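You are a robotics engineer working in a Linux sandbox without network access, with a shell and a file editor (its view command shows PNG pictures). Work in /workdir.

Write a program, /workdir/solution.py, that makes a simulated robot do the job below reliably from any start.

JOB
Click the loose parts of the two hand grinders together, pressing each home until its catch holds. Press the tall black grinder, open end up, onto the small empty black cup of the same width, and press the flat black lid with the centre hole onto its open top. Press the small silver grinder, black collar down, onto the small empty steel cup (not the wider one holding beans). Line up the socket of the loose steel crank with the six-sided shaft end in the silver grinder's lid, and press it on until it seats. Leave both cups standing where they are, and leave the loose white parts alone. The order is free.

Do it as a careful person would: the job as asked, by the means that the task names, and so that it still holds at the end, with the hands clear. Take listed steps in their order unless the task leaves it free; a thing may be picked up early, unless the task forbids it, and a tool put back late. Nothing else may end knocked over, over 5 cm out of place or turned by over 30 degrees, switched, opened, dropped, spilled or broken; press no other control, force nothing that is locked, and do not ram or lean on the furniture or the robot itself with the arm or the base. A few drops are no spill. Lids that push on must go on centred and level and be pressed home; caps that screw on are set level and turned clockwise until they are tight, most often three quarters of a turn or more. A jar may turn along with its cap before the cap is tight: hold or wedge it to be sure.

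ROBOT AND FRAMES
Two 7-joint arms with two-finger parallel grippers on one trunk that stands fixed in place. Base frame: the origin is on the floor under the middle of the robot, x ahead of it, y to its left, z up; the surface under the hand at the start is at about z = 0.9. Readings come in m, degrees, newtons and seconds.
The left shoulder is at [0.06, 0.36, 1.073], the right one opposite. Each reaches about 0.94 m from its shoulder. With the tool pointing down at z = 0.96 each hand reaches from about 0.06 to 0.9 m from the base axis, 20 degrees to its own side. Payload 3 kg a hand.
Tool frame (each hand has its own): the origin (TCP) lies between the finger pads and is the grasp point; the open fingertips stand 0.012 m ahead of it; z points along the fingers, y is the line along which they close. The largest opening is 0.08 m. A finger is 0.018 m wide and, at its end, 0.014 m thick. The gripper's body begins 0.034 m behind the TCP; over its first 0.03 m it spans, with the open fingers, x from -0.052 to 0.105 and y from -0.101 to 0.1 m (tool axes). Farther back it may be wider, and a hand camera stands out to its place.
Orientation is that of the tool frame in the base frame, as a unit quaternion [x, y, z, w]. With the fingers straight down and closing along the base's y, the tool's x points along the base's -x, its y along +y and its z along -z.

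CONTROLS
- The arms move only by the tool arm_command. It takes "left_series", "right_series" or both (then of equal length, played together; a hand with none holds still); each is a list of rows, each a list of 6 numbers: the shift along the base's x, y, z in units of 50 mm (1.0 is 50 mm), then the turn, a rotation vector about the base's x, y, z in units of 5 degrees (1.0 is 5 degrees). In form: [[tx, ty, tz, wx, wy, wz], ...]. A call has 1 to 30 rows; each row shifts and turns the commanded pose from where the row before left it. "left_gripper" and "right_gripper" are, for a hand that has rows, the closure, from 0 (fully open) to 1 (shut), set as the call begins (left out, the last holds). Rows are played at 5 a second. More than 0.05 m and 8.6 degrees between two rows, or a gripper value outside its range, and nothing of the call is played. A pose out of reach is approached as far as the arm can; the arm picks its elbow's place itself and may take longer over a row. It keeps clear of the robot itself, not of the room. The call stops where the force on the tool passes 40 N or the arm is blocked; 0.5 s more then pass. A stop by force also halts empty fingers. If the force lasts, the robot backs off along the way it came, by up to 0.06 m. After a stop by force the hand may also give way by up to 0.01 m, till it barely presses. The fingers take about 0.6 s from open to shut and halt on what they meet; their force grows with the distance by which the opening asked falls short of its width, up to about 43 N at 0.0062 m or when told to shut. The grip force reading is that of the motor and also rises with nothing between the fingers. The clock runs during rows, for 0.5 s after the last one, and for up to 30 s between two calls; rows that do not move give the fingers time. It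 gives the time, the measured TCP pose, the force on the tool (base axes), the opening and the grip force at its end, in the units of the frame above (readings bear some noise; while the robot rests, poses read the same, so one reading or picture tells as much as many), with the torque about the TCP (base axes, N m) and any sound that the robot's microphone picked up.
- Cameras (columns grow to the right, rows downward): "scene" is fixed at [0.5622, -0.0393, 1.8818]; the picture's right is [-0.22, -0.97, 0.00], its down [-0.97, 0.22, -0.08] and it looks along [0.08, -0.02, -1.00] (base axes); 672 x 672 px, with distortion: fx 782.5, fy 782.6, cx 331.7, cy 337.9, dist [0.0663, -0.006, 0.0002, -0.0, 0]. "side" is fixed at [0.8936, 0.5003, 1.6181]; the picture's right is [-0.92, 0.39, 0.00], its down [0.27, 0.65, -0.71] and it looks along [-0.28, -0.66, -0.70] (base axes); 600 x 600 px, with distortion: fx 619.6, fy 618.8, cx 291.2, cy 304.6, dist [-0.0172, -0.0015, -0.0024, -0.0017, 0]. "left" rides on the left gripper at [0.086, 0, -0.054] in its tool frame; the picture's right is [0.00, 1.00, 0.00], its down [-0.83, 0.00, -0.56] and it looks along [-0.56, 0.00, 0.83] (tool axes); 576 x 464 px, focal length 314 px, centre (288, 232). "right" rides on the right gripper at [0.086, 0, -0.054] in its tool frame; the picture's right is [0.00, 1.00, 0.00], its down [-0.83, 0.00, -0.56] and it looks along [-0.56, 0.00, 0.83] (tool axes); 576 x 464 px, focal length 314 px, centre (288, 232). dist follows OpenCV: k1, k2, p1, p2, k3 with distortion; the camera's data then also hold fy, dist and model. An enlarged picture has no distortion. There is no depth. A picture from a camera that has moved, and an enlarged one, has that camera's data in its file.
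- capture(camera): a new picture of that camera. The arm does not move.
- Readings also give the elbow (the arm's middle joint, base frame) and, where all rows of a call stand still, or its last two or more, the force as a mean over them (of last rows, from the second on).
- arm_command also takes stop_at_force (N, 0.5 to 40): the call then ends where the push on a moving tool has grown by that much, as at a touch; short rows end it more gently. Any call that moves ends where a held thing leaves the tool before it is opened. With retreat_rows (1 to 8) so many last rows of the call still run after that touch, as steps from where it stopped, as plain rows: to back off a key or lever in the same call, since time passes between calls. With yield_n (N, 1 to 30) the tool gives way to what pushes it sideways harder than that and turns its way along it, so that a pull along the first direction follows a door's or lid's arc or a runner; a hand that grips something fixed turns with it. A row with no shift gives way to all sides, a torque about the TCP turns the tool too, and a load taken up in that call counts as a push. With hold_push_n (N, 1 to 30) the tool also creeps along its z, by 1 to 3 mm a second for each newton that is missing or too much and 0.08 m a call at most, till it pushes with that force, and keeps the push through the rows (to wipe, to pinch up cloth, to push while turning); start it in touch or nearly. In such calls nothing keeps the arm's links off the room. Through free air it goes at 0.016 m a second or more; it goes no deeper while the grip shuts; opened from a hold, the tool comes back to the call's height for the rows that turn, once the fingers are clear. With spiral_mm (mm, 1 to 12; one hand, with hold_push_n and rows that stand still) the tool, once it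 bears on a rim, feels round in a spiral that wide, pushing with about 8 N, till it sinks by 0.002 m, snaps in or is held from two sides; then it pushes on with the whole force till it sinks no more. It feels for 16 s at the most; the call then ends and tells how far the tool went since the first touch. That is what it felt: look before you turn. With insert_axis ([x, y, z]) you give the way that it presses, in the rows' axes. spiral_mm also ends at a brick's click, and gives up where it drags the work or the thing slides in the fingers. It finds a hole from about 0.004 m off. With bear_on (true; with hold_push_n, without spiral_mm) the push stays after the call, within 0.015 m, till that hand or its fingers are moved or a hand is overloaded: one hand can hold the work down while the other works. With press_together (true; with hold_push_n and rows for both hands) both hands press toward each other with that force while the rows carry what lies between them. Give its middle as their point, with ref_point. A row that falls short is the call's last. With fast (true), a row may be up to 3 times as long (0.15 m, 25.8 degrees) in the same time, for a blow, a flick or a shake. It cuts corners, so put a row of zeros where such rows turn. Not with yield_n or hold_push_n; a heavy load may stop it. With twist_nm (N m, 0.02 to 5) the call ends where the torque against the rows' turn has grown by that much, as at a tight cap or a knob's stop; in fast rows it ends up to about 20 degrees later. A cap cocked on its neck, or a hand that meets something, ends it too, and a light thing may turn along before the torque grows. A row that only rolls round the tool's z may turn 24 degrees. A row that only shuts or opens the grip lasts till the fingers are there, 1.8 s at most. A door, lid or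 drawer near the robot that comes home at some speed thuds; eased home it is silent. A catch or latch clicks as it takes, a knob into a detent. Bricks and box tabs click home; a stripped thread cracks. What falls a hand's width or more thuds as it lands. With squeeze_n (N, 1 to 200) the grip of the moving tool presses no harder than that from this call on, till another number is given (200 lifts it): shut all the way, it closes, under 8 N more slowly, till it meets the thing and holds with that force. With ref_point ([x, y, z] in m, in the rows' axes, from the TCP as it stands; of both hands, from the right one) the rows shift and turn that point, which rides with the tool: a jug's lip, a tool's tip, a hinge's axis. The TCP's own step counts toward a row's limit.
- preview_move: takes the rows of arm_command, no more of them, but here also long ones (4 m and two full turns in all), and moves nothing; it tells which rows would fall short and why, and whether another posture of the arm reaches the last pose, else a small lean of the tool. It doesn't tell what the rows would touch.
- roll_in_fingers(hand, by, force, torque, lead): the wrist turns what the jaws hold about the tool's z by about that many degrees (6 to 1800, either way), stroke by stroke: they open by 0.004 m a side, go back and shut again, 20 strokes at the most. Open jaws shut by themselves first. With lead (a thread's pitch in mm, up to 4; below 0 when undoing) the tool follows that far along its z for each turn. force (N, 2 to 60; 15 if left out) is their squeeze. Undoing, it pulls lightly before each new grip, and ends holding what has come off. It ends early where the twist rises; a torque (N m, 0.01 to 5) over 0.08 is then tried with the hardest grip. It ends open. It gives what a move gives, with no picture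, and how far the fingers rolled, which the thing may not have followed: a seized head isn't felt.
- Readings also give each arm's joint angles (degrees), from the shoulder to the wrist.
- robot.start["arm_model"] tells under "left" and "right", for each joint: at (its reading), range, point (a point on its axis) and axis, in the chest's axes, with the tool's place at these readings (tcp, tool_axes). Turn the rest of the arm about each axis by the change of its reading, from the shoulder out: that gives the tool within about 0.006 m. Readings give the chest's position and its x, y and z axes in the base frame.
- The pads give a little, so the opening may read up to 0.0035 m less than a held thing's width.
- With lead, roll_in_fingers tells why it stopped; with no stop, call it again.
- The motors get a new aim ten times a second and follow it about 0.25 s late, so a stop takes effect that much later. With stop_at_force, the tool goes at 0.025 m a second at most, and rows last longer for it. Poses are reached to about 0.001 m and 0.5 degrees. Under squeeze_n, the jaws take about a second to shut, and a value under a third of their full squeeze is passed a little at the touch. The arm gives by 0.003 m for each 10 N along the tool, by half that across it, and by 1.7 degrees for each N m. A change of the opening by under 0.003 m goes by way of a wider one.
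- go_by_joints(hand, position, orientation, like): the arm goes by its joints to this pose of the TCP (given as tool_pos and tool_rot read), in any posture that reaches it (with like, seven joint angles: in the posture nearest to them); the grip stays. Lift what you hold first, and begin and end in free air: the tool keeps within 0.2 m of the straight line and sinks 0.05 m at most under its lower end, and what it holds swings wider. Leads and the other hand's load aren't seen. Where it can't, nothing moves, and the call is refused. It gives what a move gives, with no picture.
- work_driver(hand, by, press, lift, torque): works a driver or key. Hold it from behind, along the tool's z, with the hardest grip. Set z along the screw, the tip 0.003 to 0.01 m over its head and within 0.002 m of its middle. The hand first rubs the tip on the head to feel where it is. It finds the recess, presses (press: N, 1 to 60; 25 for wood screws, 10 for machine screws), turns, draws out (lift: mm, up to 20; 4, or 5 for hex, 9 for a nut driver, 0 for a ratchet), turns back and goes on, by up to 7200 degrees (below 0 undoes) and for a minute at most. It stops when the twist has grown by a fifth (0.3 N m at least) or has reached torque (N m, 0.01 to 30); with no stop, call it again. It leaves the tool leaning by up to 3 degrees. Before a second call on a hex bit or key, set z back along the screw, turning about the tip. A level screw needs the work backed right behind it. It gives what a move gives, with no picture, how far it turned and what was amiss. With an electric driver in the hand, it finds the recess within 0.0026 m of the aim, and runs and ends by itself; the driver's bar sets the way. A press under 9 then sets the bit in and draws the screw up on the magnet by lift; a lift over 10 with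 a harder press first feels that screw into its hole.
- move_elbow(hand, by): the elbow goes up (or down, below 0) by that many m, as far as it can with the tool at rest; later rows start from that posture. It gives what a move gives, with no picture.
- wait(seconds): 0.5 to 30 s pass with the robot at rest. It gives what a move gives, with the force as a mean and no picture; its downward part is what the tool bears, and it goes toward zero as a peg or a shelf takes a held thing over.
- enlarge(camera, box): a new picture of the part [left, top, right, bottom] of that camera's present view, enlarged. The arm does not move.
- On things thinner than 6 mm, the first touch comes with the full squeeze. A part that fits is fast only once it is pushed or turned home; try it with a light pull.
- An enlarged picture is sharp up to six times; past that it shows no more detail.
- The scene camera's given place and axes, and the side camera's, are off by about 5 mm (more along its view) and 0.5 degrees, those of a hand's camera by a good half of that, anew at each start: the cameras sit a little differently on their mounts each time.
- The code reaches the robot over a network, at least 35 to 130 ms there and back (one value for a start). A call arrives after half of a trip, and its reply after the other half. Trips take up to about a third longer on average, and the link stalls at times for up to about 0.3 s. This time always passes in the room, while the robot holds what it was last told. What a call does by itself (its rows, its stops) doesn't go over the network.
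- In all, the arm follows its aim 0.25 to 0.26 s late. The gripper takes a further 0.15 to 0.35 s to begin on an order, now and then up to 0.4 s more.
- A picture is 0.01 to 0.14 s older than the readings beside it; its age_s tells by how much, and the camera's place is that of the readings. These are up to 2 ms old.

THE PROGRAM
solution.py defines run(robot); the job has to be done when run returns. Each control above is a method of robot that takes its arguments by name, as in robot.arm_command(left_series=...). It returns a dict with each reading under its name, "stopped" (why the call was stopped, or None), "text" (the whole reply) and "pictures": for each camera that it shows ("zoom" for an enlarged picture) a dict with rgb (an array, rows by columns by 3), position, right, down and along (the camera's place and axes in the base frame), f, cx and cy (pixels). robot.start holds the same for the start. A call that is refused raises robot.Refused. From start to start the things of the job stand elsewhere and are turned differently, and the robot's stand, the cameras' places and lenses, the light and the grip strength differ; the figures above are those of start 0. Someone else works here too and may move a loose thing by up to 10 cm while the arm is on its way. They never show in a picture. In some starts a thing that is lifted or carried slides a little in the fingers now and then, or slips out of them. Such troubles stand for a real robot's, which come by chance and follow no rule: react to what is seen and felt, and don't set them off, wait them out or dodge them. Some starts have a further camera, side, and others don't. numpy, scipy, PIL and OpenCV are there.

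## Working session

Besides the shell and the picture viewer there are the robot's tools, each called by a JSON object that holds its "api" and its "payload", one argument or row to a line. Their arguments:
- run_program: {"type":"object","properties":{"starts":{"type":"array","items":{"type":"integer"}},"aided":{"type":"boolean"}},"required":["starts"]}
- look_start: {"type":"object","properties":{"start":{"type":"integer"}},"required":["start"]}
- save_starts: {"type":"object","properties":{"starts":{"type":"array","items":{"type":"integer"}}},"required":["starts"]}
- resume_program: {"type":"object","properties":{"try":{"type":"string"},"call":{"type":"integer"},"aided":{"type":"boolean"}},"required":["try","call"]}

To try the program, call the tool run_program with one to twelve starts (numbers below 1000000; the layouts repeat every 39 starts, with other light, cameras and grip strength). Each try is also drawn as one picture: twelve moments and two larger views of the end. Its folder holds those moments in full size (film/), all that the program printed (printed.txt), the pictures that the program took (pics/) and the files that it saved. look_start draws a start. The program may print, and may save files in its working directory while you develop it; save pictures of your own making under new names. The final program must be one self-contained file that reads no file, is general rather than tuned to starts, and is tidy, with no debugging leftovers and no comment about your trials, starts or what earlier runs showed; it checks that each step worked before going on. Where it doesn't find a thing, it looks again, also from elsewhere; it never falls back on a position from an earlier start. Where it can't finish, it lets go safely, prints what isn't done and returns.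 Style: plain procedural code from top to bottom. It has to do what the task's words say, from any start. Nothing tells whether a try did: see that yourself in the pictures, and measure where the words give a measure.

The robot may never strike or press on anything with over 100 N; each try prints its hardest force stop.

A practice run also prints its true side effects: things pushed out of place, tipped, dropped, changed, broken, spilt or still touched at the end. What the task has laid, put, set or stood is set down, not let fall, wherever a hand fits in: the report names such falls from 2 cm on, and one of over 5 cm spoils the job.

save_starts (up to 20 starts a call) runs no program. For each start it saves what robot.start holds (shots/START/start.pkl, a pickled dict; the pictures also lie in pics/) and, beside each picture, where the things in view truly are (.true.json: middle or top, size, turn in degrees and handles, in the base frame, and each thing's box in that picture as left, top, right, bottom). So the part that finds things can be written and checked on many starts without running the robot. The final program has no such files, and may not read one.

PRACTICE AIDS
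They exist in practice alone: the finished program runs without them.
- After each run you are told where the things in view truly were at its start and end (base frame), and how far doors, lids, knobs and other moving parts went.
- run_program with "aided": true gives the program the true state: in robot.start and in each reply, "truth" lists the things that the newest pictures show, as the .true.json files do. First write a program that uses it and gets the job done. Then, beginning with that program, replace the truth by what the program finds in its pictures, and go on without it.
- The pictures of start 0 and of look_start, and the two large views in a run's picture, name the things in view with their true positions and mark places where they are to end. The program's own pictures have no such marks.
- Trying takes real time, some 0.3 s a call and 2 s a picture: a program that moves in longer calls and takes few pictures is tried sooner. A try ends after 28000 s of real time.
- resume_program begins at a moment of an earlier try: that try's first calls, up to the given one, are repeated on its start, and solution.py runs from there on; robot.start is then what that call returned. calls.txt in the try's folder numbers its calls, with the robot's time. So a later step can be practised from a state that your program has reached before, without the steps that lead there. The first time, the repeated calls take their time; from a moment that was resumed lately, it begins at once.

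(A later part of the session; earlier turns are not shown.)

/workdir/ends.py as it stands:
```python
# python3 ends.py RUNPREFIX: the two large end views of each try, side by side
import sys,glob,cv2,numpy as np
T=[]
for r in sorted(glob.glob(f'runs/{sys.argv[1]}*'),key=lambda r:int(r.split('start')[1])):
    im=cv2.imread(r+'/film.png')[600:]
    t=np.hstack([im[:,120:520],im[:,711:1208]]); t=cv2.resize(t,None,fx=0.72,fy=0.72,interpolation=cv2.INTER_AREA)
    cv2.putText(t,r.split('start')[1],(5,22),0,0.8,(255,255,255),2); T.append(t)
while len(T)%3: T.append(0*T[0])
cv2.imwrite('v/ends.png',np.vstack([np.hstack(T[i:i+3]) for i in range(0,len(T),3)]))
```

```bash
cd /workdir && grep -v '#DBG$' src/d_work.py | head -330
```

```text
# ---------------------------------------------------------------- choosing a grip

def fingertip(lean, inset):
    """A point on the fingertips' end, in the tool frame, that nears their lowest edge as the tool leans."""
    return np.array([np.clip(lean * 0.0004, inset - FINGER_WIDTH / 2, FINGER_WIDTH / 2 - inset), 0, FINGERTIP])


def grips_of(name, aside):
    """The tool's poses in the part's frame from which the jaws hold it well and leave its joint free.

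    A grinder that is to be laid down is held across. A crank that is only moved aside may be held by its arm,
    with the hand either way round.
    """
    if "grinder" in name and aside and aside[1]:
        return [(-depth * UP, attitude(0, lean)) for depth in (0.025, 0.045, 0.07)
                for lean in (-105, -90, -75, 75, 90, 105)]
    if "grinder" in name:
        leans = np.arange(50, 71, 5) if is_fallen(name) else np.arange(0, 51, 5)
        depths = np.minimum((PALM - RADIUS * np.sin(np.radians(leans))) / np.cos(np.radians(leans)), 0.027)
        return [(-depth * UP, attitude(0, lean)) for depth, lean in zip(depths, leans)]
    if is_fallen(name):
        return []
    if name == "lid":
        pinches = [([0, 0, -0.0068], attitude(0, lean)) for lean in range(-45, 16, 5)]
    else:
        pinches = [([0.002, 0, -0.0055], attitude(0, lean)) for lean in range(-25, 41, 5)]
        pinches += [([0.065, 0, 0.0022], attitude(0, lean) @ turn("z", roll))
                    for lean in range(5, 21, 5) for roll in (0, 180) if aside]
    return [(spot - axes @ fingertip(lean_of(axes), 0.002), axes) for spot, axes in pinches]


def lean_of(axes):
    return np.degrees(np.arctan2(-axes[2, 0], -axes[2, 2]))


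def tool_for(grip, place, axes):
    """The tool's pose at which a part in this grip has the given pose."""
    return place + axes @ grip[0], axes @ grip[1]


def grip_on(tool, place, axes):
    return (tool[0] - place) @ axes, axes.T @ tool[1]


def held_pose(hand):
    (place, axes), grip = tool_pose(hand), state["held"][hand]["grip"]
    return place - axes @ grip[1].T @ grip[0], axes @ grip[1].T


def load_of(name, grip):
    """Balls in the tool frame that cover a part in this grip."""
    return placed(balls_of(name), -grip[0] @ grip[1], grip[1].T)


def cheapest(hand, name, grip, poses, columns, load=None, wider=0):
    """Of the poses that the part may have, the one that suits the arm best: (cost, pose)."""
    best = (np.inf, None)
    for pose in poses:
        low, axes = tool_for(grip, *pose)
        high = low + 0.045 * UP
        if not in_reach(hand, high, axes) or not in_reach(hand, low, axes):
            continue
        room = min(clearance(hand, spot, axes, columns, WIDTH[name] + 0.02 + wider, load) for spot in (low, high))
        twist = abs(tool_angles(hand, low, axes)[0] - bearing(hand, low))
        cost = 3000 * max(0, 0.025 - room) + 0.03 * twist + 300 * max(0, stretch(hand, high, axes) - 0.66) + whim()
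        if room > 0.003 and cost < best[0]:
            best = (cost, pose)
    return best


ANY_TURN = np.array([turn("z", heading) for heading in range(0, 360, 12)])


def home_of(name):
    """Where the part's origin is once it is pressed home."""
    return state["things"][SEAT[name]]["place"] + RISE[name] * UP


def rolled(axes, grip):
    """The axes of a lying grinder, rolled so that the grip comes from above."""
    return axes if (axes @ grip[1])[2, 2] < 0 else axes @ turn("z", 180)


def best_pick(hand, name, grip, wider=0):
    place, axes = state["things"][name]["place"], state["things"][name]["axes"]
    turns = [axes] if name == "crank" else [rolled(axes, grip)] if abs(axes[2, 2]) < 0.5 else ANY_TURN @ axes
    if is_propped(name, axes):
        turns = [axes, axes @ turn("z", 180)]
    return cheapest(hand, name, grip, [(place, axes) for axes in turns], obstacles(without=[name]), wider=wider)


def best_put(hand, name, grip):
    shaft = state["things"][SEAT[name]]["axes"]
    turns = [shaft @ turn("z", heading) for heading in range(0, 360, 60)] if name == "crank" else ANY_TURN
    return cheapest(hand, name, grip, [(home_of(name), axes) for axes in turns],
                    obstacles(without=[name, SEAT[name]]), load_of(name, grip))


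def best_rest(hand, name, grip, spot, laid_for):
    """The best pose for the part on the table, its middle at the spot; it may be laid handy for a hand."""
    rest, height = rests_of(name)[0] if laid_for or name == "crank" else (np.eye(3), HEIGHT[name])
    turns = ANY_TURN @ rest
    if laid_for:
        twists = np.arange(-60, 151, 10) if name == "crank" else np.arange(130, 181, 10)
        headings = bearing(laid_for, spot) + WRIST_SIGN[laid_for] * twists
        turns = [rolled(turn("z", heading) @ rest, grip) for heading in headings]
    poses = [(np.r_[spot - (axes @ middle_of(name))[:2], state["table"] + height], axes) for axes in turns]
    return cheapest(hand, name, grip, poses, obstacles(without=[name]), load_of(name, grip))


def plan(name, hands=HANDS, aside=None):
    """The hand, grip and poses with which the part is best brought to its seat, or aside (spot, laid for)."""
    plans = []
    for hand in hands:
        for grip in grips_of(name, aside):
            cost, pick = best_pick(hand, name, grip)
            if pick is None:
                continue
            put_cost, put = best_rest(hand, name, grip, *aside) if aside else best_put(hand, name, grip)
            lean = lean_of(pick[1] @ grip[1]) if aside else lean_of(grip[1])
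            cost += put_cost + 0.4 * abs(lean) + 3 * max(0, -5 - lean) * (name == "crank")
            if put is not None:
                plans.append({"name": name, "hand": hand, "grip": grip, "pick": pick, "put": put, "aside": aside,
                              "cost": cost})
    return min(plans, key=lambda one: one["cost"], default=None)


def cost_after(choice):
    """What the choice and the cheapest way to finish after it cost together."""
    name, things, loose = choice["name"], state["things"], state["loose"]
    state["things"] = {**things, name: dict(zip(("place", "axes"), choice["put"]))}
    state["loose"] = loose - {name} if choice["aside"] is None else loose
    early_crank = 20 * (name == "crank" and bool(state["loose"]))
    cost = choice["cost"] + early_crank + best_choice()[0]
    state["things"], state["loose"] = things, loose
    return cost


def open_jobs():
    """The loose parts whose places, and whose seats' places, are known."""
    return [name for name in sorted(state["loose"]) if name in state["things"] and SEAT[name] in state["things"]]


def best_choice():
    """The cost of the cheapest order for the loose parts, and the plan for the first of them."""
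    choices = [plan(name) for name in open_jobs() if SEAT[name] not in state["loose"]]
    costs = [(cost_after(choice), choice) for choice in choices if choice]
    return min(costs, key=lambda one: one[0], default=(sum(1000 + 300 * is_fallen(name) for name in open_jobs()), None))


def free_places(name, near, pull=0.1):
    """Spots on the table with room round them for the part; the best first."""
    spots = level_grid(*AREA, state["table"], 0.02).reshape(-1, 3)
    room = np.minimum(gaps_to(obstacles(without=[name]), np.c_[spots, np.zeros(len(spots))]), from_edge(spots) - 0.03)
    reach = np.min([np.linalg.norm(spots - shoulder, axis=1) for shoulder in SHOULDER.values()], 0)
    worth = np.minimum(room, 0.12) - pull * np.linalg.norm((spots - near)[:, :2], axis=1) - np.maximum(reach - 0.75, 0)
    places = []
    for spot in spots[np.argsort(-worth)[:200], :2]:
        if all(np.linalg.norm(spot - place) > 0.08 for place in places):
            places.append(spot)
    return places


def asides_for(name):
    """Free spots near the part and near its seat, and the hands that a crank or a fallen grinder may be laid for."""
    places = [state["things"][near]["place"] for near in (name, SEAT[name]) if near in state["things"]]
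    spots = [spot for place in places for spot in free_places(name, place)[:2]]
    if not is_fallen(name):
        hands = HANDS if name == "crank" else [None]
        return [(spot, laid_for) for spot in np.unique(spots, axis=0) for laid_for in hands]
    spots += free_places(name, np.array([0.65, 0, 0]), pull=0.5)[:2]
    return [(spot, laid_for) for spot in np.unique(spots, axis=0) for laid_for in (None, *HANDS) if "grinder" in name]


def next_choice():
    """The plan for the next move: a part to its seat or, where it leans or is hemmed in, to a free place."""
    propped = [name for name, thing in state["things"].items() if is_propped(name, thing["axes"])]
    costs = [(np.inf, None) if propped else best_choice()]
    if costs[0][0] > 150:
        choices = [plan(name, aside=aside) for name in propped or open_jobs() for aside in asides_for(name)]
        for choice in filter(None, choices):
            unsteady = choice["name"] == "silver grinder" and not choice["aside"][1]
            costs.append((cost_after(choice) + 50 + 100 * unsteady, choice))
    cost, choice = min(costs, key=lambda one: one[0])
    if not choice:
        raise RuntimeError("no loose part can be reached")
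    return choice


# ---------------------------------------------------------------- taking a part

def has_moved(robot, hand, name):
    """Whether a new picture shows the thing off its known place, or does not show it."""
    thing, loose = state["things"][name], name in state["loose"]

    def outline(eye):
        return edges_of(name, eye) if loose else np.vstack([top_edges(name), wall_edges(RADIUS, -0.012, 0, eye)])

    view = close_up_of(robot, hand, outline, thing["place"], thing["axes"], 0.012)
    spread = [0.012, 0.012, 0.0015 * loose, 0, 0, 6 * (name == "crank" or is_fallen(name))]
    place, axes, score, stay = fit_outline([view], outline, thing["place"], thing["axes"], spread)
    shift = np.linalg.norm((place - thing["place"])[:2])
    return score < 0.2 or (shift > (0.004 if loose else 0.0013) and stay < 0.6 * score)


def measure_seat(robot, hand, name, heading):
    views = measure_top(robot, hand, SEAT[name], heading)
    if name == "crank":
        measure_shaft(views)


def measure_part(robot, hand, name, heading):
    """Measure a loose part. Where no level top shows, a grinder may lean and a lid may have to be turned over."""
    place, axes = state["things"][name]["place"], state["things"][name]["axes"]
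    guesses = [(place, axes)]
    if name != "crank" and axes[2, 2] > 0.995:
        try:
            measure_top(robot, hand, name, heading)
            return
        except RuntimeError:
            state["things"][name] = {"place": place, "axes": axes}
            guesses = [(place - HEIGHT[name] * UP, turn("x", 180))] if name == "lid" else leaning_poses(name, place)
    if not measure_lying(robot, hand, name, guesses, heading):
        del state["things"][name]
        raise RuntimeError(f"the {name} is not where it was seen")
    if name == "lid":
        set_upright(robot, name)


def grasp(robot, hand, name, grip, axes, aside=None):
    """Close the jaws on the part below them, which is turned as the axes say, and lift it."""
    thing = state["things"][name]
    place, tool_axes = tool_for(grip, thing["place"], axes)
    if lower(robot, hand, tool_pose(hand)[0][2] - place[2] - 0.003, 6, step=0.005):
        raise RuntimeError(f"the fingers met something on their way to the {name}")
    settle(robot, hand, place, tool_axes)
    set_jaws(robot, hand, 0)
    if abs(opening_of(hand) - WIDTH[name]) > 0.003:
        set_jaws(robot, hand, WIDTH[name] + 0.02)
        raise RuntimeError(f"the jaws did not close on the {name}")
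    place, tool_axes = grip_on(tool_pose(hand), thing["place"], axes)
    grip = place * [1, 0, 1], attitude(180 * (tool_axes[1, 1] < 0), lean_of(tool_axes))
    held = {"name": name, "grip": grip, "balls": load_of(name, grip), "aside": aside, "lying": is_fallen(name),
            "width": WIDTH[name], "skew": (np.zeros(3), np.eye(3)), "sure": True,
            "seat checked": is_fallen(name), "clicks": state["clicks"]}
    state["held"][hand] = held
    del state["things"][name]
    if shows_in_hand(hand):
        spread = [0.0006 if name == "crank" else 0.001, 0.0003, 0.001, 0.2, 0.7, 0.2]
        place, axes, score, _ = fit_held(robot, hand, spread)
        if score > 0.35:
            held["skew"] = grip_on((place, axes), *held_pose(hand))
    lift(robot, hand, 0.02)
    check_load(hand)


def take(robot, name, hand, aside=None):
    """Choose a grip on a part that has been measured, go over it, see that it is still there, and take it up."""
    choice = plan(name, [hand], aside)
    if not choice:
        raise RuntimeError(f"no grip on the {name} is in reach")
    place, axes = tool_for(choice["grip"], *choice["pick"])
    set_jaws(robot, hand, WIDTH[name] + 0.02)
    travel(robot, hand, place + 0.045 * UP, axes)
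    if has_moved(robot, hand, name):
        raise RuntimeError(f"the {name} has moved")
    grasp(robot, hand, name, choice["grip"], choice["pick"][1], aside)


def fetch(robot, choice):
    """Measure a part and its seat, and take the part up."""
    name, hand = choice["name"], choice["hand"]
    park(robot, other_hand(hand))
    set_jaws(robot, hand, 0.08)
    calibrate(robot, hand)
    heading = tool_angles(hand, *tool_for(choice["grip"], *choice["pick"]))[0]
    if choice["aside"] is None:
        measure_seat(robot, hand, name, heading)
    measure_part(robot, hand, name, heading)
    take(robot, name, hand, choice["aside"])


def shows_in_hand(hand):
    """Whether the hand's camera sees the held part's length, and not just its end or the crank's knob."""
    axes = state["held"][hand]["grip"][1]
    return abs(lean_of(axes)) < 73 and axes[1, 1] > 0


def fit_held(robot, hand, *spreads):
    """Fit the held part's outline, skewed as the camera saw it when it was taken, to a new picture.

    Each wider spread is searched only if the one before it gave a poor fit.
    """
    held = state["held"][hand]
    (place, axes), (skew_place, skew_axes) = held_pose(hand), held["skew"]

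    def outline(eye):
        edges = edges_of(held["name"], eye)
        if held["name"] == "crank":   # the pads cover the sides of its head
            edges = edges[(np.abs(edges[:, 0, 1]) < 0.0058) | (edges[:, 0, 0] > 0.016)]
        return edges @ skew_axes.T + [skew_place, np.zeros(3)]

    view = close_up_of(robot, hand, outline, place, axes, min(spreads[0][2], 0.02) + 0.002)
    points, fits = outline((camera_of(view)[0] - place) @ axes)[:, 0], []
    for spread in spreads:
        fit = fit_outline([view], outline, place, axes, spread, axes)
        shown = max(0.5, np.isfinite(sample(view["light"], project(view, fit[0] + points @ fit[1].T))).mean())
        fits.append((fit[0], fit[1], fit[2] / shown, fit[3] / shown))
        if fits[-1][2] > 0.55:
            break
    return fits[-1] if fits[-1][2] > 1.2 * fits[0][2] else fits[0]


def check_grip(robot, hand):
    """See how the part sits in the fingers and take note; say whether it has slid by much.

    A part slides up or down and swings about the pads. It hardly tilts across them,
    unless it is a grinder that hangs by its rim.
    """
    held, before = state["held"][hand], held_pose(hand)
    if "grinder" in held["name"]:
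        spreads = [0.007, 0.0003, 0.035, 0.2, 25, 0.2], [0.008, 0.001, 0.04, 7, 28, 0.2]
    else:
        spreads = ([0.0006, 0.0003, 0.006, 0.2, 15, 0.2],)
    place, axes, score, stay = fit_held(robot, hand, *spreads)
    held["sure"] = score > 0.35
    if stay > 0.88 * score or not held["sure"]:
        return False
```

```bash
cd /workdir && python3 ends.py 073 && grep -v '#DBG$' src/d_work.py | sed -n '331,700p'
```

```text
    held["grip"] = grip_on(tool_pose(hand), place, axes)
    held["balls"] = load_of(held["name"], held["grip"])
    return np.linalg.norm(place - before[0]) > 0.003 or angle_between(axes, before[1]) > 3


# ---------------------------------------------------------------- making a joint

def sits_well(hand):
    """Whether the last look at the held part showed it clearly, with the pads on enough of it."""
    held = state["held"][hand]
    return held["sure"] and not ("grinder" in held["name"] and held["grip"][0][2] > 0.001)


def bring(robot, hand):
    """Carry the part over its seat and check both once more; return how the part is to be turned."""
    held = state["held"][hand]
    name = held["name"]
    if skim(robot, hand, home_of(name)) and "grinder" in name:
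        check_grip(robot, hand)
    for _ in range(5):
        _, pose = best_put(hand, name, held["grip"])
        if pose is None or not sits_well(hand):
            break
        place, axes = tool_for(held["grip"], *pose)
        ahead = np.cross(axes[:, 1], UP) * 0.0005 * max(0, -lean_of(axes))
        travel(robot, hand, place + ahead + (TIP[name] - RISE[name] + 0.03) * UP, axes)
        if check_grip(robot, hand) or not sits_well(hand):
            continue
        if held["seat checked"] or not has_moved(robot, hand, SEAT[name]):
            held["seat checked"] = False
            return pose[1]
        measure_seat(robot, hand, name, tool_angles(hand, place, axes)[0])
        held["seat checked"] = True
    put_down(robot, hand)
    raise RuntimeError(f"the {name} cannot be brought to its seat in this grip")


def tip_offset(hand):
    """Where the held part's leading end is against its place at home."""
    name, (place, axes) = state["held"][hand]["name"], held_pose(hand)
    return place - TIP[name] * (axes[:, 2] - UP) - home_of(name)


def feel_in(robot, hand, axes, clicks, misses):
    """Sink the part into its seat and say whether it went in.

    Each landing on the rim makes that spot an unlikely place for the opening, and the
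    next try goes where the opening is then most likely to be. A crank that lands on the
    sunken shaft end is off by only a little.
    """
    held = state["held"][hand]
    name, grip = held["name"], held["grip"]
    way = TIP[name] - RISE[name]
    tip = (-TIP[name] * UP - grip[0]) @ grip[1]
    spots = level_grid([-0.003, -0.003], [0.00305, 0.00305], 0, 0.0001)
    above = way + 0.004
    for attempt in range(5):
        odds = (1 + (spots ** 2).sum(2) / 0.0007 ** 2) ** -2
        for miss in misses:
            away = np.linalg.norm((spots - miss)[..., :2], axis=2)
            on_shaft = name == "crank" and miss[2] < way - SHAFT_DEPTH / 2
            odds *= 1 - 0.85 * np.exp(-(away / (0.0004 if on_shaft else 0.0006)) ** 4)
            odds *= 1 + 4 * on_shaft * np.exp(-(away / 0.0012) ** 4)
        aim = spots.reshape(-1, 3)[ndimage.gaussian_filter(odds, 4).argmax()]
        settle(robot, hand, *tool_for(grip, home_of(name) + aim + above * UP, axes), point=tip)
        if not creep(robot, hand, above + 0.006):
            raise RuntimeError(f"the {name} found no seat under it")
        landing = tip_offset(hand)
        if state["clicks"] > clicks or landing[2] < 0.6 * way:
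            return True
        if attempt and landing[2] > way + 0.0016:   # too high for the rim, so it has slid in the fingers
            return False
        misses.append(landing)
        above = max(landing[2], way - 0.001) + 0.0025
        lift(robot, hand, 0.003)
    return False


def press(robot, hand, clicks, forces, way):
    """Press straight down, harder each time, till more than so many clicks have been heard."""
    for force in forces:
        lower(robot, hand, way + 0.0006 * force, force)
        if state["clicks"] > clicks:
            return True
    return False


def release(robot, hand):
    """Open the jaws, note where the part stays, and rise clear of it."""
    name, (place, axes) = state["held"][hand]["name"], held_pose(hand)
    state["things"][name] = {"place": place, "axes": axes if name == "crank" or axes[2, 2] < 0.5 else np.eye(3)}
    state["held"][hand] = None
    set_jaws(robot, hand, WIDTH[name] + 0.02)
    lift(robot, hand, 0.04 if "grinder" in name else 0.02)


def stand_over_foot(robot, hand):
    """Swing a grinder that has slid down to the table upright over its foot; say whether it was down there."""
    held = state["held"][hand]
    height = HEIGHT[held["name"]]
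    for _ in range(3):
        place, axes = held_pose(hand)
        foot = place - height * axes[:, 2]
        if "grinder" not in held["name"] or axes[2, 2] < 0.8 or foot[2] > state["table"] + 0.012:
            return False
        upright = Rotation.from_rotvec(np.cross(axes[:, 2], UP)).as_matrix() @ axes
        move(robot, hand, [tool_for(held["grip"], np.r_[foot[:2], state["table"] + height + 0.001], upright)], 0.004)
        check_load(hand)
        if not check_grip(robot, hand):
            break
    return True


def draw_out(robot, hand, place, axes):
    """Carry a crank that may have swung down high over everything, and bring it down on an arc round its knob."""
    held, ahead = state["held"][hand], np.cross(axes[:, 1], UP)
    arc = [(place + 0.105 * (np.cos(angle) * UP + (1 - np.sin(angle)) * ahead), axes)
           for angle in np.radians(np.arange(0, 81, 10))]
    held["balls"] = np.array([[0, 0, 0, HANGING["crank"] - 0.028]])
    try:
        travel(robot, hand, *arc[0], exact=False)
    finally:
        held["balls"] = load_of("crank", held["grip"])
    move(robot, hand, arc[1:], step=0.005)


def carry_aside(robot, hand):
    """Bring the held part over a free place of the table."""
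    held = state["held"][hand]
    name = held["name"]
    asides = [(spot, hand if held["lying"] else None) for spot in free_places(name, tool_pose(hand)[0], pull=0.5)]
    for aside in filter(None, [held["aside"], *asides]):
        _, pose = best_rest(hand, name, held["grip"], *aside)
        if pose is not None:
            break
    else:
        raise RuntimeError(f"there is no free place for the {name}")
    if held["aside"]:
        skim(robot, hand, tool_for(held["grip"], *pose)[0])
    elif name == "crank":
        draw_out(robot, hand, *tool_for(held["grip"], *pose))
    for _ in range(3):
        travel(robot, hand, *tool_for(held["grip"], pose[0] + 0.02 * UP, pose[1]))
        if not shows_in_hand(hand) or not check_grip(robot, hand) or stand_over_foot(robot, hand):
            break


def put_down(robot, hand):
    """Set the held part down on the table and let it go."""
    if not stand_over_foot(robot, hand):
        carry_aside(robot, hand)
    creep(robot, hand, 0.06)
    release(robot, hand)


def press_with_fingertips(robot, hand, name, clicks):
    """Push a part that is already in its seat the rest of the way, with shut fingers on its middle."""
    axes = state["aim"][hand][1]
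    place = state["things"][name]["place"] - axes @ fingertip(lean_of(axes), 0)
    set_jaws(robot, hand, 0)
    settle(robot, hand, place + 0.006 * UP, axes)
    home = press(robot, hand, clicks, (12, 20, 30), 0.012)
    lift(robot, hand, 0.03)
    return home


def press_home(robot, hand, axes, clicks):
    """Press the part that has entered its seat and let it go; if it does not click, hold it again."""
    name, grip = state["held"][hand]["name"], state["held"][hand]["grip"]
    clicked = press(robot, hand, clicks, (12, 20, 30) if "grinder" in name else (8,), 0.008)
    if not clicked and ("grinder" in name or tip_offset(hand)[2] > 0.5 * (TIP[name] - RISE[name])):
        return False
    release(robot, hand)
    if "grinder" in name or press_with_fingertips(robot, hand, name, clicks):
        return True
    set_jaws(robot, hand, WIDTH[name] + 0.02)
    grasp(robot, hand, name, grip, axes)
    return False


def note_home(name):
    state["things"][name]["place"][2] = home_of(name)[2]
    state["loose"].remove(name)
    print(f"the {name} has clicked onto the {SEAT[name]}")


def fit_in(robot, hand):
    """Bring the held part to its seat and press it in till its catch clicks."""
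    name, misses = state["held"][hand]["name"], []
    for _ in range(5):
        axes, clicks = bring(robot, hand), state["clicks"]
        if feel_in(robot, hand, axes, clicks, misses) and press_home(robot, hand, axes, clicks):
            note_home(name)
            return
        lift(robot, hand, 0.025)
    put_down(robot, hand)
    raise RuntimeError(f"the {name} did not go home")


def clear_seat(robot, hand, name, clicks):
    """Look whether a round part that slipped out over its seat rests on it; unless it is home, take it up again."""
    home, way = home_of(name), TIP[name] - RISE[name]
    state["things"][name] = {"place": home + way * UP, "axes": np.eye(3)}
    views = two_views(robot, hand, circle(home + way * UP, 0.01, 4), tool_angles(hand, *tool_pose(hand))[0])
    place, axes, score, _ = fit_outline(views, lambda eye: top_edges(name), home + (way / 2 + 0.003) * UP, np.eye(3),
                                        [0.02, 0.02, way / 2 + 0.004, 12, 12, 0])
    if score < 0.4 or place[2] < home[2] - 0.003:
        del state["things"][name]
        return
    state["things"][name]["place"] = place
    if state["clicks"] > clicks and np.linalg.norm(place - home) < 0.002:
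        note_home(name)
        return
    state["lost over seat"] = hand, name, clicks
    take(robot, name, hand)
    del state["lost over seat"]


# ---------------------------------------------------------------- righting a fallen crank or lid

def pointing(axes):
    """The level direction in which a leaning tool's fingers point."""
    return np.r_[axes[:2, 2], 0] / np.linalg.norm(axes[:2, 2])


def righting_plan(name):
    """The hand, the tool's pose to pinch a fallen crank's knob or an upturned lid, and its pose with that upright."""
    place, axes = state["things"][name]["place"], state["things"][name]["axes"]
    pinch = place + axes @ (KNOB + 0.004 * UP if name == "crank" else np.zeros(3))
    heading = np.degrees(np.arctan2(axes[1, 2], axes[0, 2])) if name == "crank" else 0
    plans = []
    for hand, roll in product(HANDS, (0, 180) if name == "crank" else (0,)):
        upright = (KNOB, attitude(180, 30 - CRANK_PITCH)) if name == "crank" else (0.004 * UP, attitude(0, 30))
        upright, picks = (upright[0], upright[1] @ turn("z", roll)), []
        for lean in range(-45, 1, 5):
            tool_axes = attitude(heading, lean)
            low = np.r_[pinch[:2], state["table"] + 0.001 - tool_axes[2] @ fingertip(2 * lean, 0)]
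            low[0] += (name == "lid") * 0.006 * np.sin(np.radians(-lean))
            grip = grip_on((low, tool_axes @ turn("z", roll)), place, axes)
            cost, pose = best_pick(hand, name, grip, 0.012 * (name == "crank"))
            if pose is not None:
                picks.append((cost + 2 * lean + roll, tool_for(grip, *pose)))
        for spot in free_places(name, place)[:4] if picks else []:
            cost, pose = best_rest(hand, name, upright, spot, hand if name == "crank" else None)
            if pose is None:
                continue
            (pick_cost, pick), (end, end_axes) = min(picks, key=lambda one: one[0]), tool_for(upright, *pose)
            if in_reach(hand, end + HANGING[name] * (UP + pointing(end_axes)), end_axes):
                plans.append((pick_cost + cost + 50 * np.linalg.norm(spot - place[:2]), hand, pick, (end, end_axes)))
    return min(plans, key=lambda one: one[0], default=[None])[1:]


def set_upright(robot, name):
    """Pinch the part lightly, tip it up and drag it down over the table, so that it swings round between the pads."""
    found = righting_plan(name)
    if not found:
        return
    hand, pick, (place, axes) = found
    park(robot, other_hand(hand))
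    width = KNOB_SIZE[0] if name == "crank" else WIDTH[name]
    set_jaws(robot, hand, width + 0.016)
    travel(robot, hand, pick[0] + 0.045 * UP, pick[1])
    if has_moved(robot, hand, name) or lower(robot, hand, 0.045, 6, step=0.005):
        raise RuntimeError(f"the {name} is not as it was seen")
    set_jaws(robot, hand, 0, squeeze=12)
    del state["things"][name]
    hanging, back = HANGING[name], -pointing(axes)
    lift(robot, hand, hanging - 0.015)
    state["held"][hand] = {"name": name, "balls": np.array([[0, 0, 0, hanging - 0.028]]), "width": width - 0.008,
                           "clicks": state["clicks"]}
    try:
        travel(robot, hand, np.r_[(place - hanging * back)[:2], state["table"] + hanging], axes, exact=False)
    finally:
        for _ in range(25 if state["held"][hand] else 0):
            before = tool_pose(hand)[0][2] - place[2]
            play(robot, hand, [np.r_[0.0016 * back, 0, 0, 0]] * 5, hold_push_n=4, insert_axis=[0, 0, -1])
            above = tool_pose(hand)[0][2] - place[2]
            if above < 0.003 or before - 0.001 < above < 0.01:
                break
        state["held"][hand] = None
        set_jaws(robot, hand, width + 0.016)
    raise RuntimeError(f"the {name} has been turned over and has to be found again")


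def tipping_plan():
    """The hand, the tool's axes and the ends of a stroke that tips a lid off its edge, top up if there is room."""
    place, axes = state["things"]["lid"]["place"], state["things"]["lid"]["axes"]
    middle, columns, plans = place + axes @ middle_of("lid"), obstacles(without=["lid"]), []
    for hand, side, lean in product(HANDS, (-1, 1), (-30, -15, 0, 15, 30)):
        way = side * axes[:, 2]
        landing = min(gaps_to(columns, np.r_[middle + 0.03 * way, RADIUS][None])[0], from_edge(middle + 0.05 * way))
        for tool_axes in ANY_TURN @ attitude(0, lean):
            ends = [middle + 0.01 * UP + along * way - tool_axes @ fingertip(2 * lean, 0) for along in (-0.045, 0)]
            if all(in_reach(hand, end + height * UP, tool_axes) for end in ends for height in (0, 0.045)):
                room = min(landing, *(clearance(hand, end, tool_axes, columns, 0) for end in ends))
                twist = abs(tool_angles(hand, middle, tool_axes)[0] - bearing(hand, middle))
                cost = 3000 * max(0, 0.025 - room) + 0.4 * abs(lean) + 0.03 * twist + 30 * side + whim()
                plans += [(cost, hand, tool_axes, ends)] * int(room > 0.003)
    return min(plans, key=lambda one: one[0], default=[None])[1:]


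def tip_lid(robot):
    """Nudge a lid that stands on its edge with the shut fingers, so that it lies flat again."""
    found = tipping_plan()
    if not found:
        return
    hand, axes, (start, end) = found
    park(robot, other_hand(hand))
    set_jaws(robot, hand, 0)
    travel(robot, hand, start + 0.045 * UP, axes)
    if lower(robot, hand, 0.045, 6, step=0.005):
        raise RuntimeError("the fingers met something on their way to the lid")
    del state["things"]["lid"]
    play(robot, hand, [np.r_[(end - start) / 15, 0, 0, 0]] * 15, stop_at_force=6)
    lift(robot, hand, 0.03)
    raise RuntimeError("the lid has been tipped off its edge and has to be found again")
```

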